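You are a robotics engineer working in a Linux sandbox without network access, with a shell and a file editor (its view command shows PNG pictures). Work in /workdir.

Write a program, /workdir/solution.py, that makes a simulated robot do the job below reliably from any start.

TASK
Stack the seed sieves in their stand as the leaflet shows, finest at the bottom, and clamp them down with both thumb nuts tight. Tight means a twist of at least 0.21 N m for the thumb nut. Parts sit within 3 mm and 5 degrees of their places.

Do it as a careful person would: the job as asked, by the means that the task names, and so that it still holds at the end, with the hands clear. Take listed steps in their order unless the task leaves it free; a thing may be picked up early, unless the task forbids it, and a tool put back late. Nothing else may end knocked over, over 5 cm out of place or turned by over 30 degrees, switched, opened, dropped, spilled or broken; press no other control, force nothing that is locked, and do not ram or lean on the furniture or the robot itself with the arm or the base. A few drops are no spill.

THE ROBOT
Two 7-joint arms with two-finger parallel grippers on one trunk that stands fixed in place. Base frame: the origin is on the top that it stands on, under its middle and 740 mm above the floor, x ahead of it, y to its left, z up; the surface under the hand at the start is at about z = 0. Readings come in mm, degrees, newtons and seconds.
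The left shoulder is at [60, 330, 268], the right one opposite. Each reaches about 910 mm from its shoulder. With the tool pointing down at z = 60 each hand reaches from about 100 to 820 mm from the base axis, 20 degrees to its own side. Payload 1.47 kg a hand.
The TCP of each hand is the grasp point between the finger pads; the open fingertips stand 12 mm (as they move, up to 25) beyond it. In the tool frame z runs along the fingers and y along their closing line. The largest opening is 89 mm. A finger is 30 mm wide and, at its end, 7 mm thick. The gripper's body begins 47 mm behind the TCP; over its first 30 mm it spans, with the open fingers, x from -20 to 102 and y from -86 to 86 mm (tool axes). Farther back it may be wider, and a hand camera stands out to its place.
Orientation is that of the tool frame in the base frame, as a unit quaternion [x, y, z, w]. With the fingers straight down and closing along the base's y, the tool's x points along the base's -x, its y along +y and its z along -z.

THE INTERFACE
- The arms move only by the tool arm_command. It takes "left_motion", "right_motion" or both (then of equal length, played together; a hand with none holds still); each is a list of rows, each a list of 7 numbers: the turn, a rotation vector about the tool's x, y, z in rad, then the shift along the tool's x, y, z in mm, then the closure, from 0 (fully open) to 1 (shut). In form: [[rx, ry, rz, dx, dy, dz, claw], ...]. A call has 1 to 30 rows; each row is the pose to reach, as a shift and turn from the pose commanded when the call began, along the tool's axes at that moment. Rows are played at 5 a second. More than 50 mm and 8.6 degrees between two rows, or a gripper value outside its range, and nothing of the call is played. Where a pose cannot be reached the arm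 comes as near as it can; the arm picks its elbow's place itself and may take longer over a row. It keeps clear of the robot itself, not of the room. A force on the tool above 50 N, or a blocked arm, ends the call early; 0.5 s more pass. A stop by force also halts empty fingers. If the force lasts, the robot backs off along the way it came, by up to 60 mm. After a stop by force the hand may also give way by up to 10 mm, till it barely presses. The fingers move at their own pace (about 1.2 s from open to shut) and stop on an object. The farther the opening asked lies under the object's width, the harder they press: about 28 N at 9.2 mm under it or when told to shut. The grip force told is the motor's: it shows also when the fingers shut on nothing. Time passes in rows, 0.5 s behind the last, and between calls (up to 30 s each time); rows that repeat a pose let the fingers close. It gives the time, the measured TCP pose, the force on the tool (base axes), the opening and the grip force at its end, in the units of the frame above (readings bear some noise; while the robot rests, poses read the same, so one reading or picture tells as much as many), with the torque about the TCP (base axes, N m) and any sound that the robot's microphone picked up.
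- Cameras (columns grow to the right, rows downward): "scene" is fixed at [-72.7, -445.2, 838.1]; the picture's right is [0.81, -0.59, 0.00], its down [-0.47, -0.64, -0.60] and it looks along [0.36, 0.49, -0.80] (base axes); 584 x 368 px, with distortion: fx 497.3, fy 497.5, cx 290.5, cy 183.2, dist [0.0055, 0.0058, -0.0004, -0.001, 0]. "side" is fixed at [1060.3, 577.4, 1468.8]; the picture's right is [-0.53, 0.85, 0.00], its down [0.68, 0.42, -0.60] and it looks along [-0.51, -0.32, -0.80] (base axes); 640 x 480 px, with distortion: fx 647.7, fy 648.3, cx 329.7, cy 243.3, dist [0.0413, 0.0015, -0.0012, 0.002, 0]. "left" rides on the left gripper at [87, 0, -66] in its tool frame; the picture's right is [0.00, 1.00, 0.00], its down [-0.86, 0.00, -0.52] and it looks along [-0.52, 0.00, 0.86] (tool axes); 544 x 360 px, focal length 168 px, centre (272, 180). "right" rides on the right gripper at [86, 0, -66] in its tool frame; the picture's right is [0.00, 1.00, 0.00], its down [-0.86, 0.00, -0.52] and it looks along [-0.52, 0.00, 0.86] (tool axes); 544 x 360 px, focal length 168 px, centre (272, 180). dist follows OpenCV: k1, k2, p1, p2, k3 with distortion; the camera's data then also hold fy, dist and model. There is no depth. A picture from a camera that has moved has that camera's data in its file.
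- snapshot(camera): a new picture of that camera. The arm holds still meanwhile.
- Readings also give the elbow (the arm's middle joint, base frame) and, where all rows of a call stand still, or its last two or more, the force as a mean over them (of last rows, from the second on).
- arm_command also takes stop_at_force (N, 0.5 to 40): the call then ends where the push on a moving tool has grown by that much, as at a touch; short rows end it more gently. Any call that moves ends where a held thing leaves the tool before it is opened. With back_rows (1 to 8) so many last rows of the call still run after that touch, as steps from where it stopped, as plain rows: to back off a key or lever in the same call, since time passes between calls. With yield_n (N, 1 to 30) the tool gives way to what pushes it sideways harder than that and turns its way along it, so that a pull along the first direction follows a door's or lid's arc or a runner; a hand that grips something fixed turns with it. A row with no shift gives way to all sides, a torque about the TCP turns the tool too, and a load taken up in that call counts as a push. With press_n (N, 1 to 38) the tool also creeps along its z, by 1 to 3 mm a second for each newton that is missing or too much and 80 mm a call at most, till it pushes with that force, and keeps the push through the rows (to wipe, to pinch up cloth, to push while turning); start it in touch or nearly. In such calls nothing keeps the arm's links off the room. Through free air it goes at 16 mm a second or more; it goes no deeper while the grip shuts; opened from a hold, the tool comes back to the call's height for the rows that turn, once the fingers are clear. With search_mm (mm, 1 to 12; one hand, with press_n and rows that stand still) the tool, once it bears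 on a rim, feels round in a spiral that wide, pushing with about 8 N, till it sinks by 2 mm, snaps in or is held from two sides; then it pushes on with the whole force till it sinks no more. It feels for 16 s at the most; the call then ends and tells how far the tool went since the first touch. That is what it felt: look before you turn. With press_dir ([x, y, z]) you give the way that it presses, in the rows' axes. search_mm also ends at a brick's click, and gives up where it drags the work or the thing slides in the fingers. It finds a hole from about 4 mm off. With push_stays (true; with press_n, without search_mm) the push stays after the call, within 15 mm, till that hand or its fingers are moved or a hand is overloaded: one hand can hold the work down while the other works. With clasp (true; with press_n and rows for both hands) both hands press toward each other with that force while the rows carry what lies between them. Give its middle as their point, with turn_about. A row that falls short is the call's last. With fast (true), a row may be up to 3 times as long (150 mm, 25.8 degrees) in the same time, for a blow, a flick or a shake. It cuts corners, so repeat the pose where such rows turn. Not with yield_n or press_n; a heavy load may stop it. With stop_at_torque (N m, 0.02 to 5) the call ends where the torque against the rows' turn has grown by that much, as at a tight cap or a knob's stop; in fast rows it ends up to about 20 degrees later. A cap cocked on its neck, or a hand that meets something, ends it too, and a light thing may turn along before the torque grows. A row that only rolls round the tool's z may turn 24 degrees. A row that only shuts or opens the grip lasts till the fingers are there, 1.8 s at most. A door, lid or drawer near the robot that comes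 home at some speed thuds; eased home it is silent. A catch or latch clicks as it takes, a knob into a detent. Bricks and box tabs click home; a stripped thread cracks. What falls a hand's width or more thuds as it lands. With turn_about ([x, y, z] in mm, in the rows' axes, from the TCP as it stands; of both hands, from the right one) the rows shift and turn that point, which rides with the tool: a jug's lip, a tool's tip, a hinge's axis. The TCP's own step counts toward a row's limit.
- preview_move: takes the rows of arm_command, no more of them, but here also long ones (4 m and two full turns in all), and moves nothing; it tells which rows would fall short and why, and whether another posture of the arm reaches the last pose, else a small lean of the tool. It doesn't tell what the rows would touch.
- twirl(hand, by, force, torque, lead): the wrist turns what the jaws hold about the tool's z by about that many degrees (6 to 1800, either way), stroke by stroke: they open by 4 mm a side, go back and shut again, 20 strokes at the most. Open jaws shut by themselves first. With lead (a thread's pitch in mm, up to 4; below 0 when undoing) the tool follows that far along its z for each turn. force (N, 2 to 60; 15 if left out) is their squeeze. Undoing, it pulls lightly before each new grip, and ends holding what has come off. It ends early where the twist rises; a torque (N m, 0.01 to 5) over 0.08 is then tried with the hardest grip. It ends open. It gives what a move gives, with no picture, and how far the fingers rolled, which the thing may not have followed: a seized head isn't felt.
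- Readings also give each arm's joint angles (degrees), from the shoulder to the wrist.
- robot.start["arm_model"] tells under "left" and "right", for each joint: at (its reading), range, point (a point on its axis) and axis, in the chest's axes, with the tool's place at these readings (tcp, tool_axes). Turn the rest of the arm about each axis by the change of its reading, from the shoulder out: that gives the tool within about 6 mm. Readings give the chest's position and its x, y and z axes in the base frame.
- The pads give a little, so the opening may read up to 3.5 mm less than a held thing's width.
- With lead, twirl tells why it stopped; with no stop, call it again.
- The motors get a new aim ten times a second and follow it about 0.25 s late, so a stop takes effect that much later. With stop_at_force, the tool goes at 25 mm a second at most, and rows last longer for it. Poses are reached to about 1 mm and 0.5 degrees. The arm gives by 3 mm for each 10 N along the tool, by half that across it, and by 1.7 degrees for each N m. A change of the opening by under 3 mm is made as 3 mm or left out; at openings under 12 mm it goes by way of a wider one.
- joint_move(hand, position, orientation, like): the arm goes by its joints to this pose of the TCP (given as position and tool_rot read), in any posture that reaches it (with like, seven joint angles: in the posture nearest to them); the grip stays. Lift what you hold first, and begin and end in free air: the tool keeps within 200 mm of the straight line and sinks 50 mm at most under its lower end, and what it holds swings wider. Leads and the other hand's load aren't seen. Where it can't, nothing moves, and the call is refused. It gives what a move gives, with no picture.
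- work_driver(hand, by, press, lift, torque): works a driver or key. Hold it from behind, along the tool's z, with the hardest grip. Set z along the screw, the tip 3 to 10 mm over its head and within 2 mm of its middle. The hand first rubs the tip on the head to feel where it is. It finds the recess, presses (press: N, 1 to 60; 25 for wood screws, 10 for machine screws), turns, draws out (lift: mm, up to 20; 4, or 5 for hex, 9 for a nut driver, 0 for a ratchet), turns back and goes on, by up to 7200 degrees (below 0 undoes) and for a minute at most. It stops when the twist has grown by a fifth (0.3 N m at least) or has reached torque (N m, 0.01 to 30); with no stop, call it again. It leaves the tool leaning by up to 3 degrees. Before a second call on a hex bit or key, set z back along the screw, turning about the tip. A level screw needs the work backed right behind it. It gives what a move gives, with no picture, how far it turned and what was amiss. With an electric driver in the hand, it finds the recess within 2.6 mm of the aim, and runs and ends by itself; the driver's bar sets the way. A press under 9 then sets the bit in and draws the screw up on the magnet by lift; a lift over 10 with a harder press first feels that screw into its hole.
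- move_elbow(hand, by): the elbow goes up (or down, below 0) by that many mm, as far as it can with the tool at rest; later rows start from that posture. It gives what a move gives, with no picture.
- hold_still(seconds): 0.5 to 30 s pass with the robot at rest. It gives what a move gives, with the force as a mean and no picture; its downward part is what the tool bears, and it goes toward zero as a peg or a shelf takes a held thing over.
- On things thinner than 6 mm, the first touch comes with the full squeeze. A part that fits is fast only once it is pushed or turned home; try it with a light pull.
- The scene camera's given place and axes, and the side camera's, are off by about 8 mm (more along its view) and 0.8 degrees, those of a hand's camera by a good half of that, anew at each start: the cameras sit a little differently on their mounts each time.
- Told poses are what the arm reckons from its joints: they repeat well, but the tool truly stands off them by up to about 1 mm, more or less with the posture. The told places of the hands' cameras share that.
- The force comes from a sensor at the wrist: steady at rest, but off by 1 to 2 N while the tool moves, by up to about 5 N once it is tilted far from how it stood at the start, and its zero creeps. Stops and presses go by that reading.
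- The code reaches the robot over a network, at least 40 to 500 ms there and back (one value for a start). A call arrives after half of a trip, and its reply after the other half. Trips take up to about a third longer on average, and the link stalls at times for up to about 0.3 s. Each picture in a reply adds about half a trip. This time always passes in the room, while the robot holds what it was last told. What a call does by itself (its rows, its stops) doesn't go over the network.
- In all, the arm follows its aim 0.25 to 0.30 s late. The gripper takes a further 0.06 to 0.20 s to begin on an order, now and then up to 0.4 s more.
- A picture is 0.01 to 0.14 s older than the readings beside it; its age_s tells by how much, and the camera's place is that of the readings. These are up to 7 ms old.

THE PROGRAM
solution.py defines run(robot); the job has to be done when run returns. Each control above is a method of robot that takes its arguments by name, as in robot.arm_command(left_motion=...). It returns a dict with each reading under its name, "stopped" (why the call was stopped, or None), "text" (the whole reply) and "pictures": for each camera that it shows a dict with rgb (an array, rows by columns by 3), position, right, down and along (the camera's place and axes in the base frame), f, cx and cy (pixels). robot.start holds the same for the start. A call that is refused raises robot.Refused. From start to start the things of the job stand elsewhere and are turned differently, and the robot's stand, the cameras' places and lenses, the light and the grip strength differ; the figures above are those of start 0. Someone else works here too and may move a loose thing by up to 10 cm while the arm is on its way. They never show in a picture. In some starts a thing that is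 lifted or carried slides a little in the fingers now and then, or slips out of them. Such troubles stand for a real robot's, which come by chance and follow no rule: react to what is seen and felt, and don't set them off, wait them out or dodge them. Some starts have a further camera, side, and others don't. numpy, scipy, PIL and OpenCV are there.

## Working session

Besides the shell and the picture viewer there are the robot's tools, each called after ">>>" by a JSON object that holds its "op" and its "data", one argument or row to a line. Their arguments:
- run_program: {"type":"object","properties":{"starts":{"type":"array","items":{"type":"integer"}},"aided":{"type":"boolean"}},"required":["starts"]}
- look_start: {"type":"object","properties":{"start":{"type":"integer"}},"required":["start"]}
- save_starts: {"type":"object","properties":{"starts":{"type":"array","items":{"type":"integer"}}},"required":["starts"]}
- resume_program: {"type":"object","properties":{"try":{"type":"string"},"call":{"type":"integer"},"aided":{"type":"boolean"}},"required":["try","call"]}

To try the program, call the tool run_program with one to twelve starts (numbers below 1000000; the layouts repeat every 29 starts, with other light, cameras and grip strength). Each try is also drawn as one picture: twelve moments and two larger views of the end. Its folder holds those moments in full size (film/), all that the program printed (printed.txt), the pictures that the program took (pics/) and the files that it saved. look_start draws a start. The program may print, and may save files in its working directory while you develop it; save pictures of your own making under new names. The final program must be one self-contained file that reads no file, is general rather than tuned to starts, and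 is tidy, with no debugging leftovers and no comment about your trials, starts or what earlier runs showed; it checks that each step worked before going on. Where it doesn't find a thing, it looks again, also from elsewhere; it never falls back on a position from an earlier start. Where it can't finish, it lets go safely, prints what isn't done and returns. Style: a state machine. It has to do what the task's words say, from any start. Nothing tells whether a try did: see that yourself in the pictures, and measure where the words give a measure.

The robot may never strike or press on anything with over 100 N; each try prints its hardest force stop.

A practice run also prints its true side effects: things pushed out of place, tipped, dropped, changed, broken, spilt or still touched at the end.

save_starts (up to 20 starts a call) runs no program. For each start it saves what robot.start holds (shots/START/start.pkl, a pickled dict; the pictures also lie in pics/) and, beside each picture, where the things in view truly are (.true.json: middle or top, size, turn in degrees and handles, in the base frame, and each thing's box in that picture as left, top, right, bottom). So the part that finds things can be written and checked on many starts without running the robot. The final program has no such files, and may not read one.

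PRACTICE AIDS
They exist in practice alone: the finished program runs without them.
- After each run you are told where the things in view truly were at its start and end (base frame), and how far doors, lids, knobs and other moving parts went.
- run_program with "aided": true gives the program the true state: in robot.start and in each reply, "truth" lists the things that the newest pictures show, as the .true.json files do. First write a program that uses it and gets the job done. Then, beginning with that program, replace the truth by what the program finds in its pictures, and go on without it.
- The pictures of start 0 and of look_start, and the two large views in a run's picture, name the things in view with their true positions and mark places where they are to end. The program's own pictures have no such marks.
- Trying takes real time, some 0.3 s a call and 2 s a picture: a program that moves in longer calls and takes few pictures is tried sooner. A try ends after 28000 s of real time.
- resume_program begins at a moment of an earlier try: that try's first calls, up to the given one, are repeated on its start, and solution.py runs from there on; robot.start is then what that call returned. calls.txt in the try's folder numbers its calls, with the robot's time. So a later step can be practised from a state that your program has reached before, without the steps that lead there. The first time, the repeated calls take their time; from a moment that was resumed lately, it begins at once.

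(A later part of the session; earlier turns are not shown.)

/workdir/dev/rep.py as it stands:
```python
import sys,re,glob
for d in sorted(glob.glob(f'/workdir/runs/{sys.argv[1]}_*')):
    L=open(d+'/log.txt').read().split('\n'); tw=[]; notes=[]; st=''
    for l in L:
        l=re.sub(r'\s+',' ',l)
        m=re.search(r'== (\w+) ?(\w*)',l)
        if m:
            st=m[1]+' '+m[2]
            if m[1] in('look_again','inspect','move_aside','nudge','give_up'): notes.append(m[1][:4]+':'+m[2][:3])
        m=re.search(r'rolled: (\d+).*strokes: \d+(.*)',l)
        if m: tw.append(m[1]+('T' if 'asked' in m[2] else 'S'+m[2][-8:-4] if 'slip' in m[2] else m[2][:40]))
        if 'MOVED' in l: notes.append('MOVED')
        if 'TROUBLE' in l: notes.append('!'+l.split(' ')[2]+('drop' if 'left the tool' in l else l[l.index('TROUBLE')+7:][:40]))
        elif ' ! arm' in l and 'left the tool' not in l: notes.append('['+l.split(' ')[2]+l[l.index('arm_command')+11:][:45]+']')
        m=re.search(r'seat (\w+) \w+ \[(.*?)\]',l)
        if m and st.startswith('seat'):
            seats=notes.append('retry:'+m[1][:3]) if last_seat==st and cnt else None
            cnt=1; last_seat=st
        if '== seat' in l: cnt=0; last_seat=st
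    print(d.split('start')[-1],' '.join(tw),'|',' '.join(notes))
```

>>> {"op": "run_program", "data": {
  "starts": [41,42,43,44,45,46,47,48,49,50,51,52]
}}

```text
start 41: the program ran to its end; ended at 873 s after 468 calls; force stops 0; side effects: none; picture: runs/038_start41/film.png
truly, at the start (base frame, mm): catch pan middle [217.0, -324.0, 18.0], turned -119.0 degrees; blue seed sieve middle [346.0, 366.0, 18.0], turned -118.0 degrees; green seed sieve middle [305.0, -104.0, 18.0], turned -95.0 degrees; yellow seed sieve middle [460.0, 230.0, 18.0], turned 112.0 degrees; red seed sieve middle [112.0, 32.0, 18.0], turned 2.0 degrees; sieve lid middle [205.0, 218.0, 18.0], turned -22.0 degrees; clamp bar middle [238.0, 78.0, 7.0], turned -70.0 degrees; thumb nut middle [353.0, -201.0, 12.0], turned 175.0 degrees; thumb nut middle [551.0, 274.0, 12.0], turned -115.0 degrees; sieve stand middle [370.0, 50.0, 100.0], turned -90.0 degrees; seed sieve leaflet middle [694.0, 49.0, 133.0], turned -89.0 degrees
truly, at the end (base frame, mm): catch pan middle [370.0, 50.0, 34.0], turned -118.0 degrees; blue seed sieve middle [371.0, 51.0, 64.0], turned -152.0 degrees; green seed sieve middle [371.0, 50.0, 94.0], turned -114.0 degrees; yellow seed sieve middle [371.0, 50.0, 124.0], turned 96.0 degrees; red seed sieve middle [371.0, 51.0, 153.0], turned 53.0 degrees; sieve lid middle [370.0, 50.0, 183.0], turned -71.0 degrees; clamp bar middle [370.0, 50.0, 182.0], turned -90.0 degrees; thumb nut middle [370.0, -7.0, 201.0], turned -115.0 degrees; thumb nut middle [370.0, 107.0, 201.0], turned -178.0 degrees
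The sieves are stacked and both nuts are tight.
END 9 872

start 42: the program ran to its end; ended at 987 s after 514 calls; force stops 0; side effects: none; picture: runs/038_start42/film.png
truly, at the start (base frame, mm): catch pan middle [467.0, -220.0, 18.0], turned 174.0 degrees; blue seed sieve middle [224.0, 390.0, 18.0], turned -104.0 degrees; green seed sieve middle [448.0, -58.0, 18.0], turned 71.0 degrees; yellow seed sieve middle [411.0, 282.0, 18.0], turned -102.0 degrees; red seed sieve middle [337.0, -87.0, 18.0], turned -80.0 degrees; sieve lid middle [182.0, 17.0, 18.0], turned -119.0 degrees; clamp bar middle [145.0, 205.0, 7.0], turned 79.0 degrees; thumb nut middle [253.0, -118.0, 12.0], turned -11.0 degrees; thumb nut middle [444.0, 401.0, 12.0], turned 55.0 degrees; sieve stand middle [370.0, 100.0, 100.0], turned -90.0 degrees; seed sieve leaflet middle [641.0, 196.0, 133.0], turned -94.0 degrees
truly, at the end (base frame, mm): catch pan middle [371.0, 100.0, 34.0], turned -176.0 degrees; blue seed sieve middle [370.0, 100.0, 64.0], turned -163.0 degrees; green seed sieve middle [371.0, 99.0, 94.0], turned 64.0 degrees; yellow seed sieve middle [371.0, 100.0, 123.0], turned -122.0 degrees; red seed sieve middle [371.0, 100.0, 153.0], turned -94.0 degrees; sieve lid middle [370.0, 101.0, 183.0], turned -81.0 degrees; clamp bar middle [371.0, 100.0, 182.0], turned 90.0 degrees; thumb nut middle [370.0, 43.0, 201.0], turned -91.0 degrees; thumb nut middle [370.0, 157.0, 201.0], turned 133.0 degrees
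The sieves are stacked and both nuts are tight.
END 9 986

start 43: the program ran to its end; ended at 915 s after 495 calls; force stops 0; side effects: none; picture: runs/038_start43/film.png
truly, at the start (base frame, mm): catch pan middle [400.0, -376.0, 18.0], turned 24.0 degrees; blue seed sieve middle [298.0, 296.0, 18.0], turned 173.0 degrees; green seed sieve middle [440.0, -254.0, 18.0], turned -72.0 degrees; yellow seed sieve middle [411.0, 115.0, 18.0], turned 85.0 degrees; red seed sieve middle [219.0, -244.0, 18.0], turned -111.0 degrees; sieve lid middle [191.0, 111.0, 18.0], turned -90.0 degrees; clamp bar middle [204.0, -80.0, 7.0], turned -174.0 degrees; thumb nut middle [264.0, -365.0, 12.0], turned -87.0 degrees; thumb nut middle [498.0, 252.0, 12.0], turned 67.0 degrees; sieve stand middle [370.0, -100.0, 100.0], turned -90.0 degrees; seed sieve leaflet middle [649.0, -118.0, 133.0], turned -100.0 degrees
truly, at the end (base frame, mm): catch pan middle [371.0, -100.0, 34.0], turned 58.0 degrees; blue seed sieve middle [371.0, -100.0, 64.0], turned 151.0 degrees; green seed sieve middle [371.0, -101.0, 94.0], turned -60.0 degrees; yellow seed sieve middle [371.0, -100.0, 123.0], turned 87.0 degrees; red seed sieve middle [371.0, -100.0, 153.0], turned -143.0 degrees; sieve lid middle [371.0, -101.0, 183.0], turned -58.0 degrees; clamp bar middle [371.0, -100.0, 182.0], turned -90.0 degrees; thumb nut middle [370.0, -157.0, 201.0], turned -99.0 degrees; thumb nut middle [370.0, -43.0, 201.0], turned 166.0 degrees
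The sieves are stacked and both nuts are tight.
END 9 914

start 44: the program ran to its end; ended at 905 s after 475 calls; force stops 0; side effects: none; picture: runs/038_start44/film.png
truly, at the start (base frame, mm): catch pan middle [487.0, -316.0, 18.0], turned 1.0 degrees; blue seed sieve middle [336.0, 415.0, 18.0], turned 2.0 degrees; green seed sieve middle [511.0, -159.0, 18.0], turned -110.0 degrees; yellow seed sieve middle [467.0, 241.0, 18.0], turned 97.0 degrees; red seed sieve middle [155.0, -133.0, 18.0], turned -42.0 degrees; sieve lid middle [313.0, 198.0, 18.0], turned -82.0 degrees; clamp bar middle [154.0, -12.0, 7.0], turned 150.0 degrees; thumb nut middle [304.0, -193.0, 12.0], turned -52.0 degrees; thumb nut middle [310.0, 337.0, 12.0], turned 26.0 degrees; sieve stand middle [370.0, 0.0, 100.0], turned -90.0 degrees; seed sieve leaflet middle [715.0, 12.0, 133.0], turned -88.0 degrees
truly, at the end (base frame, mm): catch pan middle [371.0, 0.0, 34.0], turned 30.0 degrees; blue seed sieve middle [371.0, 0.0, 64.0], turned -84.0 degrees; green seed sieve middle [370.0, 0.0, 94.0], turned -95.0 degrees; yellow seed sieve middle [371.0, 0.0, 123.0], turned 81.0 degrees; red seed sieve middle [371.0, 1.0, 153.0], turned -63.0 degrees; sieve lid middle [370.0, 0.0, 183.0], turned -79.0 degrees; clamp bar middle [370.0, 0.0, 182.0], turned 90.0 degrees; thumb nut middle [370.0, -57.0, 201.0], turned -104.0 degrees; thumb nut middle [370.0, 57.0, 201.0], turned 94.0 degrees
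The sieves are stacked and both nuts are tight.
END 9 905

start 45: the program ran to its end; ended at 1131 s after 561 calls; force stops 0; side effects: none; picture: runs/038_start45/film.png
truly, at the start (base frame, mm): catch pan middle [505.0, -27.0, 18.0], turned 9.0 degrees; blue seed sieve middle [299.0, 318.0, 18.0], turned -101.0 degrees; green seed sieve middle [507.0, -198.0, 18.0], turned -87.0 degrees; yellow seed sieve middle [383.0, 184.0, 18.0], turned -152.0 degrees; red seed sieve middle [375.0, -237.0, 18.0], turned 47.0 degrees; sieve lid middle [199.0, 133.0, 18.0], turned -87.0 degrees; clamp bar middle [146.0, -17.0, 7.0], turned -42.0 degrees; thumb nut middle [237.0, -181.0, 12.0], turned -68.0 degrees; thumb nut middle [503.0, 312.0, 12.0], turned 151.0 degrees; sieve stand middle [370.0, 0.0, 100.0], turned -90.0 degrees; seed sieve leaflet middle [702.0, 79.0, 133.0], turned -99.0 degrees
truly, at the end (base frame, mm): catch pan middle [370.0, 0.0, 34.0], turned 13.0 degrees; blue seed sieve middle [370.0, 0.0, 64.0], turned -122.0 degrees; green seed sieve middle [370.0, -1.0, 94.0], turned -77.0 degrees; yellow seed sieve middle [370.0, -1.0, 123.0], turned -157.0 degrees; red seed sieve middle [371.0, 0.0, 153.0], turned 57.0 degrees; sieve lid middle [371.0, -1.0, 183.0], turned -60.0 degrees; clamp bar middle [369.0, 0.0, 182.0], turned -90.0 degrees; thumb nut middle [370.0, -57.0, 201.0], turned -12.0 degrees; thumb nut middle [370.0, 57.0, 201.0], turned 72.0 degrees
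carry (nut): stopped in row 8 (left hand): the held thing left the tool; the commanded pose is now the measured one
The sieves are stacked and both nuts are tight.
END 9 1131

start 46: the program ran to its end; ended at 840 s after 442 calls; force stops 0; side effects: none; picture: runs/038_start46/film.png
truly, at the start (base frame, mm): catch pan middle [530.0, -341.0, 18.0], turned -71.0 degrees; blue seed sieve middle [437.0, 403.0, 18.0], turned 45.0 degrees; green seed sieve middle [508.0, -162.0, 18.0], turned -128.0 degrees; yellow seed sieve middle [410.0, 176.0, 18.0], turned -83.0 degrees; red seed sieve middle [207.0, -210.0, 18.0], turned -106.0 degrees; sieve lid middle [233.0, 152.0, 18.0], turned -8.0 degrees; clamp bar middle [139.0, -37.0, 7.0], turned 57.0 degrees; thumb nut middle [313.0, -297.0, 12.0], turned -141.0 degrees; thumb nut middle [507.0, 297.0, 12.0], turned 119.0 degrees; sieve stand middle [370.0, 0.0, 100.0], turned -90.0 degrees; seed sieve leaflet middle [696.0, 13.0, 133.0], turned -95.0 degrees
truly, at the end (base frame, mm): catch pan middle [370.0, 0.0, 34.0], turned -43.0 degrees; blue seed sieve middle [370.0, 0.0, 64.0], turned 5.0 degrees; green seed sieve middle [370.0, 0.0, 94.0], turned -118.0 degrees; yellow seed sieve middle [370.0, 0.0, 124.0], turned -87.0 degrees; red seed sieve middle [371.0, 0.0, 153.0], turned -61.0 degrees; sieve lid middle [370.0, 0.0, 183.0], turned 12.0 degrees; clamp bar middle [369.0, 0.0, 182.0], turned 90.0 degrees; thumb nut middle [370.0, -57.0, 201.0], turned -54.0 degrees; thumb nut middle [370.0, 57.0, 201.0], turned 97.0 degrees
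The sieves are stacked and both nuts are tight.
END 9 840

start 47: the program ran to its end; ended at 870 s after 507 calls; force stops 0; side effects: none; picture: runs/038_start47/film.png
truly, at the start (base frame, mm): catch pan middle [392.0, -325.0, 18.0], turned -90.0 degrees; blue seed sieve middle [193.0, 386.0, 18.0], turned 42.0 degrees; green seed sieve middle [394.0, -103.0, 18.0], turned -163.0 degrees; yellow seed sieve middle [325.0, 243.0, 18.0], turned -92.0 degrees; red seed sieve middle [262.0, -195.0, 18.0], turned -141.0 degrees; sieve lid middle [155.0, 216.0, 18.0], turned 7.0 degrees; clamp bar middle [136.0, 25.0, 7.0], turned -119.0 degrees; thumb nut middle [290.0, -299.0, 12.0], turned -91.0 degrees; thumb nut middle [376.0, 397.0, 12.0], turned -90.0 degrees; seed sieve leaflet middle [629.0, 104.0, 133.0], turned -102.0 degrees; sieve stand middle [320.0, 50.0, 100.0], turned -90.0 degrees
truly, at the end (base frame, mm): catch pan middle [320.0, 50.0, 34.0], turned -61.0 degrees; blue seed sieve middle [321.0, 50.0, 64.0], turned 21.0 degrees; green seed sieve middle [321.0, 49.0, 94.0], turned -171.0 degrees; yellow seed sieve middle [321.0, 50.0, 123.0], turned -102.0 degrees; red seed sieve middle [321.0, 50.0, 153.0], turned -148.0 degrees; sieve lid middle [320.0, 50.0, 183.0], turned 57.0 degrees; clamp bar middle [320.0, 49.0, 182.0], turned -90.0 degrees; thumb nut middle [320.0, -7.0, 201.0], turned -127.0 degrees; thumb nut middle [320.0, 107.0, 201.0], turned -18.0 degrees
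The sieves are stacked and both nuts are tight.
END 9 870

start 48: the program ran to its end; ended at 944 s after 570 calls; force stops 0; side effects: none; picture: runs/038_start48/film.png
truly, at the start (base frame, mm): catch pan middle [422.0, -277.0, 18.0], turned 59.0 degrees; blue seed sieve middle [331.0, 292.0, 18.0], turned -129.0 degrees; green seed sieve middle [350.0, -136.0, 18.0], turned -65.0 degrees; yellow seed sieve middle [497.0, 133.0, 18.0], turned -99.0 degrees; red seed sieve middle [186.0, -9.0, 18.0], turned -92.0 degrees; sieve lid middle [103.0, 179.0, 18.0], turned -68.0 degrees; clamp bar middle [521.0, -84.0, 7.0], turned 65.0 degrees; thumb nut middle [149.0, -159.0, 12.0], turned 138.0 degrees; thumb nut middle [370.0, 193.0, 12.0], turned -82.0 degrees; sieve stand middle [370.0, 50.0, 100.0], turned -90.0 degrees; seed sieve leaflet middle [687.0, 51.0, 133.0], turned -88.0 degrees
truly, at the end (base frame, mm): catch pan middle [370.0, 50.0, 34.0], turned 79.0 degrees; blue seed sieve middle [370.0, 50.0, 64.0], turned -151.0 degrees; green seed sieve middle [370.0, 50.0, 94.0], turned -73.0 degrees; yellow seed sieve middle [370.0, 50.0, 123.0], turned -121.0 degrees; red seed sieve middle [370.0, 50.0, 153.0], turned -130.0 degrees; sieve lid middle [370.0, 50.0, 183.0], turned 4.0 degrees; clamp bar middle [370.0, 51.0, 182.0], turned 90.0 degrees; thumb nut middle [370.0, -7.0, 201.0], turned 162.0 degrees; thumb nut middle [370.0, 107.0, 201.0], turned 163.0 degrees
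The sieves are stacked and both nuts are tight.
END 9 944

start 49: the program ran to its end; ended at 851 s after 476 calls; force stops 0; side effects: none; picture: runs/038_start49/film.png
truly, at the start (base frame, mm): catch pan middle [502.0, -305.0, 18.0], turned 119.0 degrees; blue seed sieve middle [400.0, 300.0, 18.0], turned 79.0 degrees; green seed sieve middle [506.0, -142.0, 18.0], turned -141.0 degrees; yellow seed sieve middle [365.0, 167.0, 18.0], turned -57.0 degrees; red seed sieve middle [207.0, -153.0, 18.0], turned -92.0 degrees; sieve lid middle [234.0, 128.0, 18.0], turned -101.0 degrees; clamp bar middle [178.0, -8.0, 7.0], turned -56.0 degrees; thumb nut middle [241.0, -345.0, 12.0], turned 126.0 degrees; thumb nut middle [458.0, 184.0, 12.0], turned 107.0 degrees; sieve stand middle [370.0, -50.0, 100.0], turned -90.0 degrees; seed sieve leaflet middle [688.0, -36.0, 133.0], turned -94.0 degrees
truly, at the end (base frame, mm): catch pan middle [370.0, -50.0, 34.0], turned 141.0 degrees; blue seed sieve middle [370.0, -50.0, 64.0], turned 57.0 degrees; green seed sieve middle [370.0, -50.0, 94.0], turned -137.0 degrees; yellow seed sieve middle [370.0, -50.0, 123.0], turned -66.0 degrees; red seed sieve middle [370.0, -49.0, 153.0], turned -113.0 degrees; sieve lid middle [370.0, -49.0, 183.0], turned -81.0 degrees; clamp bar middle [370.0, -49.0, 182.0], turned -89.0 degrees; thumb nut middle [370.0, -107.0, 201.0], turned 172.0 degrees; thumb nut middle [370.0, 7.0, 201.0], turned 103.0 degrees
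The sieves are stacked and both nuts are tight.
END 9 851

start 50: the program ran to its end; ended at 1135 s after 671 calls; force stops 0; side effects: none; picture: runs/038_start50/film.png
truly, at the start (base frame, mm): catch pan middle [285.0, -458.0, 18.0], turned 66.0 degrees; blue seed sieve middle [148.0, 173.0, 18.0], turned 154.0 degrees; green seed sieve middle [386.0, -299.0, 18.0], turned -111.0 degrees; yellow seed sieve middle [444.0, 134.0, 18.0], turned 105.0 degrees; red seed sieve middle [265.0, -289.0, 18.0], turned -66.0 degrees; sieve lid middle [158.0, 41.0, 18.0], turned 171.0 degrees; clamp bar middle [137.0, -70.0, 7.0], turned -156.0 degrees; thumb nut middle [150.0, -166.0, 12.0], turned -151.0 degrees; thumb nut middle [311.0, 60.0, 12.0], turned 117.0 degrees; seed sieve leaflet middle [628.0, -95.0, 133.0], turned -97.0 degrees; sieve stand middle [320.0, -100.0, 100.0], turned -90.0 degrees
truly, at the end (base frame, mm): catch pan middle [320.0, -100.0, 34.0], turned 124.0 degrees; blue seed sieve middle [320.0, -101.0, 64.0], turned -142.0 degrees; green seed sieve middle [320.0, -100.0, 94.0], turned -47.0 degrees; yellow seed sieve middle [320.0, -99.0, 123.0], turned 108.0 degrees; red seed sieve middle [320.0, -100.0, 153.0], turned -49.0 degrees; sieve lid middle [320.0, -100.0, 183.0], turned -145.0 degrees; clamp bar middle [319.0, -100.0, 182.0], turned -90.0 degrees; thumb nut middle [320.0, -157.0, 201.0], turned -62.0 degrees; thumb nut middle [320.0, -43.0, 201.0], turned 105.0 degrees
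The sieves are stacked and both nuts are tight.
END 9 1135

start 51: the program ran to its end; ended at 1104 s after 651 calls; force stops 0; side effects: none; picture: runs/038_start51/film.png
truly, at the start (base frame, mm): catch pan middle [441.0, -273.0, 18.0], turned 83.0 degrees; blue seed sieve middle [165.0, 179.0, 18.0], turned -47.0 degrees; green seed sieve middle [506.0, -128.0, 18.0], turned -94.0 degrees; yellow seed sieve middle [440.0, 161.0, 18.0], turned -124.0 degrees; red seed sieve middle [196.0, -261.0, 18.0], turned -171.0 degrees; sieve lid middle [497.0, 372.0, 18.0], turned 104.0 degrees; clamp bar middle [152.0, -14.0, 7.0], turned -108.0 degrees; thumb nut middle [282.0, -239.0, 12.0], turned -94.0 degrees; thumb nut middle [324.0, 187.0, 12.0], turned 38.0 degrees; sieve stand middle [370.0, 0.0, 100.0], turned -90.0 degrees; seed sieve leaflet middle [702.0, -61.0, 133.0], turned -88.0 degrees
truly, at the end (base frame, mm): catch pan middle [370.0, 0.0, 34.0], turned 103.0 degrees; blue seed sieve middle [371.0, 0.0, 64.0], turned 24.0 degrees; green seed sieve middle [370.0, 1.0, 94.0], turned -94.0 degrees; yellow seed sieve middle [370.0, 0.0, 123.0], turned -128.0 degrees; red seed sieve middle [370.0, 0.0, 153.0], turned -157.0 degrees; sieve lid middle [369.0, 0.0, 183.0], turned 67.0 degrees; clamp bar middle [369.0, 0.0, 182.0], turned -90.0 degrees; thumb nut middle [370.0, -57.0, 201.0], turned -17.0 degrees; thumb nut middle [370.0, 57.0, 201.0], turned 34.0 degrees
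carry (blue): stopped in row 6 (left hand): the held thing left the tool; the commanded pose is now the measured one
take (lid): stopped in row 7 (left hand): the held thing left the tool; the commanded pose is now the measured one
The sieves are stacked and both nuts are tight.
END 9 1103

start 52: the program ran to its end; ended at 1029 s after 555 calls; force stops 0; side effects: none; picture: runs/038_start52/film.png
truly, at the start (base frame, mm): catch pan middle [436.0, -324.0, 18.0], turned -97.0 degrees; blue seed sieve middle [268.0, 297.0, 18.0], turned -125.0 degrees; green seed sieve middle [479.0, -164.0, 18.0], turned 161.0 degrees; yellow seed sieve middle [422.0, 181.0, 18.0], turned -149.0 degrees; red seed sieve middle [297.0, -194.0, 18.0], turned -101.0 degrees; sieve lid middle [271.0, 157.0, 18.0], turned -57.0 degrees; clamp bar middle [158.0, -21.0, 7.0], turned -124.0 degrees; thumb nut middle [198.0, -351.0, 12.0], turned 174.0 degrees; thumb nut middle [404.0, 301.0, 12.0], turned 84.0 degrees; sieve stand middle [370.0, 0.0, 100.0], turned -90.0 degrees; seed sieve leaflet middle [667.0, 69.0, 133.0], turned -84.0 degrees
truly, at the end (base frame, mm): catch pan middle [370.0, 0.0, 34.0], turned -73.0 degrees; blue seed sieve middle [370.0, -1.0, 64.0], turned -147.0 degrees; green seed sieve middle [370.0, -1.0, 94.0], turned 167.0 degrees; yellow seed sieve middle [370.0, 0.0, 123.0], turned -154.0 degrees; red seed sieve middle [370.0, 0.0, 153.0], turned -103.0 degrees; sieve lid middle [370.0, 0.0, 183.0], turned -44.0 degrees; clamp bar middle [370.0, 0.0, 182.0], turned -90.0 degrees; thumb nut middle [370.0, -57.0, 201.0], turned 142.0 degrees; thumb nut middle [370.0, 57.0, 201.0], turned 70.0 degrees
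move_aside (nut): stopped in row 5 (right hand): the held thing left the tool; the commanded pose is now the measured one
The sieves are stacked and both nuts are tight.
END 9 1028
```

```bash
cd /workdir/dev; python3 rep.py 038 | cut -c1-400
```

```text
41 258T 182T 1T | move:pan retry:pan
42 300 300 1T 58T 0T | move:blu move:bar
43 239T 180T 0T | look:gre insp:gre move:red
44 281T 156T 1T | look:red insp:red
45 252T 174T 0T | !c235drop insp:nut move:nut insp:nut
46 252T 174T 1T | 
47 271T 152T 0T | move:blu move:lid
48 252T 173T 1T | look:pan insp:pan move:lid move:nut
49 300 199T 1T | move:nut
50 272T 180T 1T | move:blu look:gre insp:gre insp:yel move:yel insp:yel move:nut
51 300 196T 1T | look:pan insp:pan move:blu !c156drop insp:blu move:red !c330drop insp:lid
52 300 174T 1T | insp:yel move:nut !c258drop insp:nut move:nut
```

```bash
cd /workdir/dev; cat build.sh; wc -l vis.py fall.py arm.py job.py tail.py; grep -n "DEBUG" vis.py fall.py arm.py job.py | wc -l
```

```text
#!/bin/bash
# build.sh [RUN CALL [EXPFILE]]
cd /workdir/dev && cat vis.py fall.py arm.py job.py tail.py > ../solution.py
if [ -n "$1" ]; then python3 - "$1" "$2" >> ../solution.py <<'P'
import sys,pickle,base64
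s=pickle.load(open(f'../runs/{sys.argv[1]}/states.pkl','rb')); c=int(sys.argv[2])
print('_RESUME =',repr(base64.b64encode(pickle.dumps((c,s[c])))))
P
fi
if [ -n "$3" ]; then cat $3 >> ../solution.py; fi
python3 -m py_compile ../solution.py
  308 vis.py
   84 fall.py
  218 arm.py
  757 job.py
   87 tail.py
 1454 total
20
```

```bash
cd /workdir/dev; cat vis.py
```

```text
import re
from itertools import product

import cv2
import numpy as np
from scipy.ndimage import map_coordinates
from scipy.spatial.transform import Rotation


def turn(vector):
    return Rotation.from_rotvec(vector).as_matrix()


def spin(degrees):
    return turn([0, 0, np.radians(degrees)])


class Pose:
    """A position (mm) and a rotation matrix."""

    def __init__(self, p, R=None):
        self.p = np.array(p, float)
        self.R = np.eye(3) if R is None else R

    def __call__(self, points):
        return np.asarray(points, float) @ self.R.T + self.p

    def __matmul__(self, other):
        return Pose(self(other.p), self.R @ other.R)

    def inverse(self):
        return Pose(-self.R.T @ self.p, self.R.T)

    def moved(self, step):
        """Shifted (mm) and turned (degrees) along its own axes."""
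        return self @ Pose(step[:3], turn(np.radians(step[3:])))

    @property
    def yaw(self):
        return np.degrees(np.arctan2(self.R[1, 0], self.R[0, 0]))

    @property
    def tilt(self):
        return np.degrees(np.arccos(min(1.0, abs(self.R[2, 2]))))


def shifted(pose, shift):
    return Pose(pose.p + shift, pose.R)


def circle(radius, z, x=0.0, n=48):
    a = np.linspace(0, 2 * np.pi, n, endpoint=False)
    return np.column_stack([x + radius * np.cos(a), radius * np.sin(a), np.full(n, float(z))])


def rectangle(a, b, z):
    return np.array([[a, b, z], [-a, b, z], [-a, -b, z], [a, -b, z]], float)


def stacked(*clouds):
    return np.vstack(clouds)


# Colours as log(R/G), log(B/G) against the wood of the bench.
HUES = {"wood": (0, 0), "grey": (-0.23, 0.26), "blue": (-0.67, 0.84), "green": (-0.94, -0.41),
        "yellow": (0.04, -1.1), "red": (0.9, 0.05), "stand": (-0.46, 0.10)}
# Mixes of R, G and B that are higher on a part than on what lies round it.
CONTRAST = {"blue": (-0.5, -0.5, 1), "green": (-0.6, 1, -0.4), "yellow": (0.5, 0.5, -1), "red": (1, -1, 0),
            "stand": (-1, 1, 0), "grey": (-1, 0, 1), "black": (-1, 0, 0.3), "bright": (0, -0.3, 1)}
SIEVES = ("blue", "green", "yellow", "red")
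ROD_SPAN, ROD_TOP = 57.0, 200.0

# The outline of each thing: points that span a convex piece, the piece's contrast, and -1 for a hole.
OUTLINES = {kind: [(stacked(circle(39, 36), circle(39, 6)), kind, 1)] for kind in SIEVES}
OUTLINES.update(
    pan=[(circle(39, 36), "grey", 1)],
    lid=[(circle(39, 10), "grey", 1)],
    bar=[(rectangle(72, 16, 14), "grey", 1), (circle(4.8, 14, ROD_SPAN), "grey", -1),
         (circle(4.8, 14, -ROD_SPAN), "grey", -1), (circle(10.5, 14), "grey", -1)],
    nut=[(stacked(circle(13.8, 23), circle(15.2, 21), circle(15.2, 7), circle(11, 0)), "black", 1)],
    leaflet=[(np.array([[0, 210, 0], [0, -210, 0], [165, -210, 265], [165, 210, 265]], float), "grey", 1)],
    stand=[(stacked(rectangle(84, 59, 16), rectangle(85, 60, 14), rectangle(85, 60, 1)), "stand", 1)],
    rods=[(stacked(circle(3.8, ROD_TOP - 1.4, x, 16), circle(4, ROD_TOP - 23.4, x, 16)), "bright", 1)
          for x in (ROD_SPAN, -ROD_SPAN)],
)
OUTLINES["stand with rods"] = OUTLINES["stand"] + OUTLINES["rods"]


def fingertip(opening):
    """How far the fingertips stand beyond the TCP."""
    return 25 - 13 * (min(opening, 89) / 89) ** 3


def camera_pose(picture):
    axes = np.column_stack([picture[k] for k in ("right", "down", "along")])
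    return Pose(picture["position"], Rotation.from_matrix(axes).as_matrix())


class View:
    """One picture of a hand camera, with its colours sorted out.

    The mount corrects the camera's told place: a shift (mm) and a turn (degrees) along its own axes,
    then a tilt (degrees) of the whole hand about the base's x and y.
    """

    def __init__(self, picture, position, bracket, opening, mount):
        self.bracket, self.opening, self.mount = bracket, opening, mount
        self.tool = Pose(position, camera_pose(picture).R @ bracket.R.T)
        self.focal = picture["f"]
        self.centre = np.array([picture["cx"], picture["cy"]]) - 0.5
        rgb = np.asarray(picture["rgb"], np.float32)
        soft = cv2.GaussianBlur(rgb, (0, 0), 0.7) + 2
        hue = np.log(soft[..., [0, 2]] / soft[..., 1:2])
        wood_hue = np.array([0.22, -0.23])
        for spread in (0.16, 0.1, 0.07):
            wood = np.linalg.norm(hue - wood_hue, axis=-1) < spread
            if wood.sum() > 500:
                wood_hue = np.median(hue[wood], axis=0)
        level = np.median(soft[..., 1][wood]) if wood.any() else 100.0
        self.rgb = rgb / (level * np.exp([wood_hue[0], 0, wood_hue[1]]))
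        nearest = np.argmin([((hue - wood_hue - h) ** 2).sum(-1) for h in HUES.values()], axis=0)
        self.shows = {name: nearest == i for i, name in enumerate(HUES)}
        self.shows["dark"] = self.shows["grey"] & (soft[..., 1] < 0.86 * level)
        self.shows["light"] = self.shows["grey"] & (soft[..., 1] > 1.1 * level)
        self.shows["ground"] = self.shows["wood"] | self.shows["stand"]
        self.shows["thing"] = ~self.shows["ground"]
        self.mixes = {}
        self.open = np.ones(rgb.shape[:2], np.uint8)
        self.hide_gripper()

    def camera(self, mount=None):
        mount = self.mount if mount is None else mount
        tool = Pose(self.tool.p, turn(np.radians([mount[6], mount[7], 0])) @ self.tool.R)
        return (tool @ self.bracket).moved(mount[:6])

    def project(self, points, mount=None):
        q = self.camera(mount).inverse()(points)
        return self.focal * q[..., :2] / np.maximum(q[..., 2:], 1.0) + self.centre

    def hide(self, points, margin=2):
        """Leaves out of all measurements the pixels that a convex body covers."""
        hull = cv2.convexHull(np.clip(self.project(points), -5000, 5000).astype(np.int32))
        cv2.fillConvexPoly(self.open, hull, 0)
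        cv2.polylines(self.open, [hull], True, 0, 2 * margin + 1)

    def hide_gripper(self):
        half, tip = self.opening / 2, fingertip(self.opening)
        finger = [(half, tip), (half + 7, tip), (half, tip - 58), (half + 14, tip - 35), (half + 14, tip - 58)]
        link = [(half + 8, tip - 48), (half + 30, tip - 48), (half * 0.8 + 56, -60), (half * 0.4 + 8, -60)]
        for side in (1, -1):
            for piece in (finger, link):
                self.hide(self.tool([(x, side * y, z) for x in (-15, 17) for y, z in piece]))
        self.open[int(self.project(self.tool([25, 0, -47]))[1]) - 4:] = 0

    def sample(self, image, pixels, order=0):
        return map_coordinates(image, [pixels[..., 1], pixels[..., 0]], order=order, cval=0)

    def contrast(self, name, blur):
        if (name, blur) not in self.mixes:
            mix = self.rgb @ CONTRAST[name] if name in CONTRAST else 0.3 * self.shows[name]
            self.mixes[name, blur] = cv2.GaussianBlur(mix, (0, 0), blur)
        return self.mixes[name, blur]

    def sees(self, point):
        return bool(self.sample(self.open, self.project(point[None]))[0])

    def outline(self, cloud, pose):
        """Points along the outline of a convex piece, with their outward normals in the picture."""
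        pixels = np.clip(self.project(pose(cloud)), -5000, 5000)
        hull = cv2.convexHull(pixels.astype(np.float32), returnPoints=False).ravel()
        points, normals = [], []
        for a, b in zip(hull, np.roll(hull, -1)):
            along = pixels[b] - pixels[a]
            length = np.hypot(*along) + 1e-9
            n = int(min(length, 600) / 3) + 1
            share = (np.arange(n)[:, None] + 0.5) / n
            points.append(cloud[a] + share * (cloud[b] - cloud[a]))
            normals.append(np.tile(np.array([along[1], -along[0]]) / length, (n, 1)))
        return np.vstack(points), np.vstack(normals)

    def edges(self, kind, pose, reach):
        """Pairs points of a thing's outline with the colour steps that lie within reach (px) of them.

        Gives the points, their normals, the steps' places along these, and how many points were in sight.
        """
        steps = np.arange(-reach - 1, reach + 1.01, 0.5)
        pieces = []
        for cloud, contrast, sign in OUTLINES[kind]:
            points, normals = self.outline(cloud, pose)
            lines = self.project(pose(points))[:, None] + sign * steps[:, None] * normals[:, None]
            seen = self.sample(self.open, lines).all(axis=1)
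            profile = self.sample(self.contrast(contrast, 0.9), lines[seen], order=1)
            pieces.append((points[seen], sign * normals[seen], profile))
        points, normals, profile = (np.vstack(arrays) for arrays in zip(*pieces))
        fall = profile[:, :-2] - profile[:, 2:]
        best = np.argmax(fall[:, 1:-1], axis=1) + 1
        before, peak, after = (fall[np.arange(len(best)), best + k] for k in (-1, 0, 1))
        found = (peak > 0.03) & (peak >= before) & (peak >= after)
        offset = steps[best + 1] + 0.25 * (before - after) / np.minimum(before - 2 * peak + after, -1e-6)
        goal = (self.project(pose(points)) * normals).sum(axis=1) + offset
        return points[found], normals[found], goal[found], len(points)


def fit(views, kind, pose, slack, reaches=(6, 3, 2), mount_slack=None):
    """Moves a part's pose till its outline lies on the edges in the views.

    slack tells how freely each shift (mm) and turn (degrees) may change; with mount_slack the
    camera's mount is corrected as well. Gives the pose and the share of the outline that agrees.
    """
    slack = np.concatenate([slack, np.zeros(8) if mount_slack is None else mount_slack]).astype(float)
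    free = np.flatnonzero(slack)
    mount = views[0].mount.copy()
    change = np.zeros(14)
    agreed = 0.0

    for reach in reaches:
        pairs = [view.edges(kind, pose.moved(change[:6]), reach) for view in views]
        if sum(len(pair[0]) for pair in pairs) < 8:
            return pose, 0.0

        def misses(c):
            at = pose.moved(c[:6])
            return np.concatenate([
                (view.project(at(points), None if mount_slack is None else mount + c[6:]) * normals).sum(axis=1) - goal
                for view, (points, normals, goal, _) in zip(views, pairs)])

        miss = misses(change)
        slope = np.column_stack([(misses(change + 0.05 * np.eye(14)[k]) - miss) / 0.05 for k in free])
        for scale in (0.5 * reach, 0.3 * reach, 0.2 * reach, 0.2 * reach):
            weight = 1 / (1 + (miss / scale) ** 2)
            stiff = 1 / slack[free] ** 2
            change[free] -= np.linalg.solve((slope.T * weight) @ slope + np.diag(stiff),
                                            (slope.T * weight) @ miss + stiff * change[free])
            miss = misses(change)
        if mount_slack is not None:
            views[0].mount[:] = mount + change[6:]
        agreed = (np.abs(miss) < 1.0).sum() / max(20, sum(pair[3] for pair in pairs))
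    fit.miss = miss  # DEBUG
    return pose.moved(change[:6]), agreed


# ---------------------------------------------------------------- finding things on the bench

CELL = 3.0
GRID_X, GRID_Y = np.meshgrid(np.arange(-60, 800, CELL), np.arange(-600, 600, CELL), indexing="ij")
ROBOT_FEET = [((60, 330), 63), ((60, -330), 63), ((0, 0), 50)]


def band(inner, outer):
    return lambda x, y: (np.hypot(x, y) >= inner) & (np.hypot(x, y) <= outer)


def frame(a, b, inner, outer):
    return lambda x, y: np.abs(np.maximum(np.abs(x) - a, np.abs(y) - b) - (inner + outer) / 2) <= (outer - inner) / 2


def strip(front, back, inner, outer):
    return lambda x, y: (x >= front) & (x <= back) & (np.abs(y) >= inner) & (np.abs(y) <= outer)


# Each thing from above: the height of its top, then the regions with the colour due and its weight.
PATTERNS = {kind: (32, [(band(31, 38), kind, 1.0), (band(48, 58), "wood", 0.5)]) for kind in SIEVES}
PATTERNS.update(
    pan=(36, [(band(0, 36), "grey", 1.0), (band(44, 54), "wood", 1.0), (band(0, 9), "light", 0.1)]),
    lid=(10, [(band(22, 36), "light", 1.0), (band(44, 54), "wood", 1.0), (band(0, 9), "dark", 0.5)]),
    bar=(14, [(frame(72, 16, -9, -2), "light", 1.0), (frame(72, 16, 5, 13), "wood", 1.0)]),
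    nut=(17, [(band(0, 13), "dark", 1.0), (band(24, 32), "wood", 1.0)]),
    stand=(16, [(frame(85, 60, -16, -3), "stand", 1.0), (frame(85, 60, 6, 16), "wood", 0.7)]),
    leaflet=(0, [(strip(8, 30, 0, 200), "grey", 1.0), (strip(-30, -8, 0, 200), "wood", 1.0),
                 (strip(-10, 15, 220, 238), "wood", 0.4)]),
)


def candidates(views, kind, count=4):
    """The places on the bench that look most like a thing, as (score, pose), best first."""
    height, regions = PATTERNS[kind]
    cells = np.stack([GRID_X, GRID_Y, np.full_like(GRID_X, height)], axis=-1)
    seen = np.zeros(GRID_X.shape, np.float32)
    sums = {colour: np.zeros_like(seen) for _, colour, _ in regions}
    for view in views:
        rays = cells - view.camera().p
        steepness = (rays[..., 2] ** 2 / (rays ** 2).sum(axis=-1)).astype(np.float32)
        pixels = view.project(cells).astype(np.float32)
        weight = cv2.remap(view.open, pixels, None, cv2.INTER_NEAREST) * steepness ** 2 * (steepness > 0.25)
        seen += weight
        for colour in sums:
            sums[colour] += weight * cv2.remap(view.shows[colour].astype(np.float32), pixels, None, cv2.INTER_LINEAR)
    shares = {colour: np.where(seen > 0, total / np.maximum(seen, 1e-6), 0.3) for colour, total in sums.items()}

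    size = 82 if kind == "leaflet" else 42
    u, v = np.meshgrid(*[np.arange(-size, size + 1) * CELL] * 2, indexing="ij")
    yaws = np.arange(-90, 90, 6) if kind in ("bar", "fallen bar", "stand", "leaflet") else np.zeros(1)
    scores = np.zeros((len(yaws),) + seen.shape, np.float32)
    for score, yaw in zip(scores, np.radians(yaws)):
        x, y = u * np.cos(yaw) + v * np.sin(yaw), v * np.cos(yaw) - u * np.sin(yaw)
        for region, colour, weight in regions:
            kernel = region(x, y).astype(np.float32)
            score += weight * cv2.filter2D(shares[colour], -1, kernel / kernel.sum())
    best = scores.max(axis=0) / sum(weight for _, _, weight in regions)
    for (x, y), radius in ROBOT_FEET:
        best[np.hypot(GRID_X - x, GRID_Y - y) < radius + 12] = 0

    found = []
    for _ in range(count):
        i, j = np.unravel_index(np.argmax(best), best.shape)
        found.append((float(best[i, j]), Pose([GRID_X[i, j], GRID_Y[i, j], 0], spin(yaws[scores[:, i, j].argmax()]))))
        best[np.hypot(GRID_X - GRID_X[i, j], GRID_Y - GRID_Y[i, j]) < (30 if kind == "nut" else 50)] = 0
    return found
```

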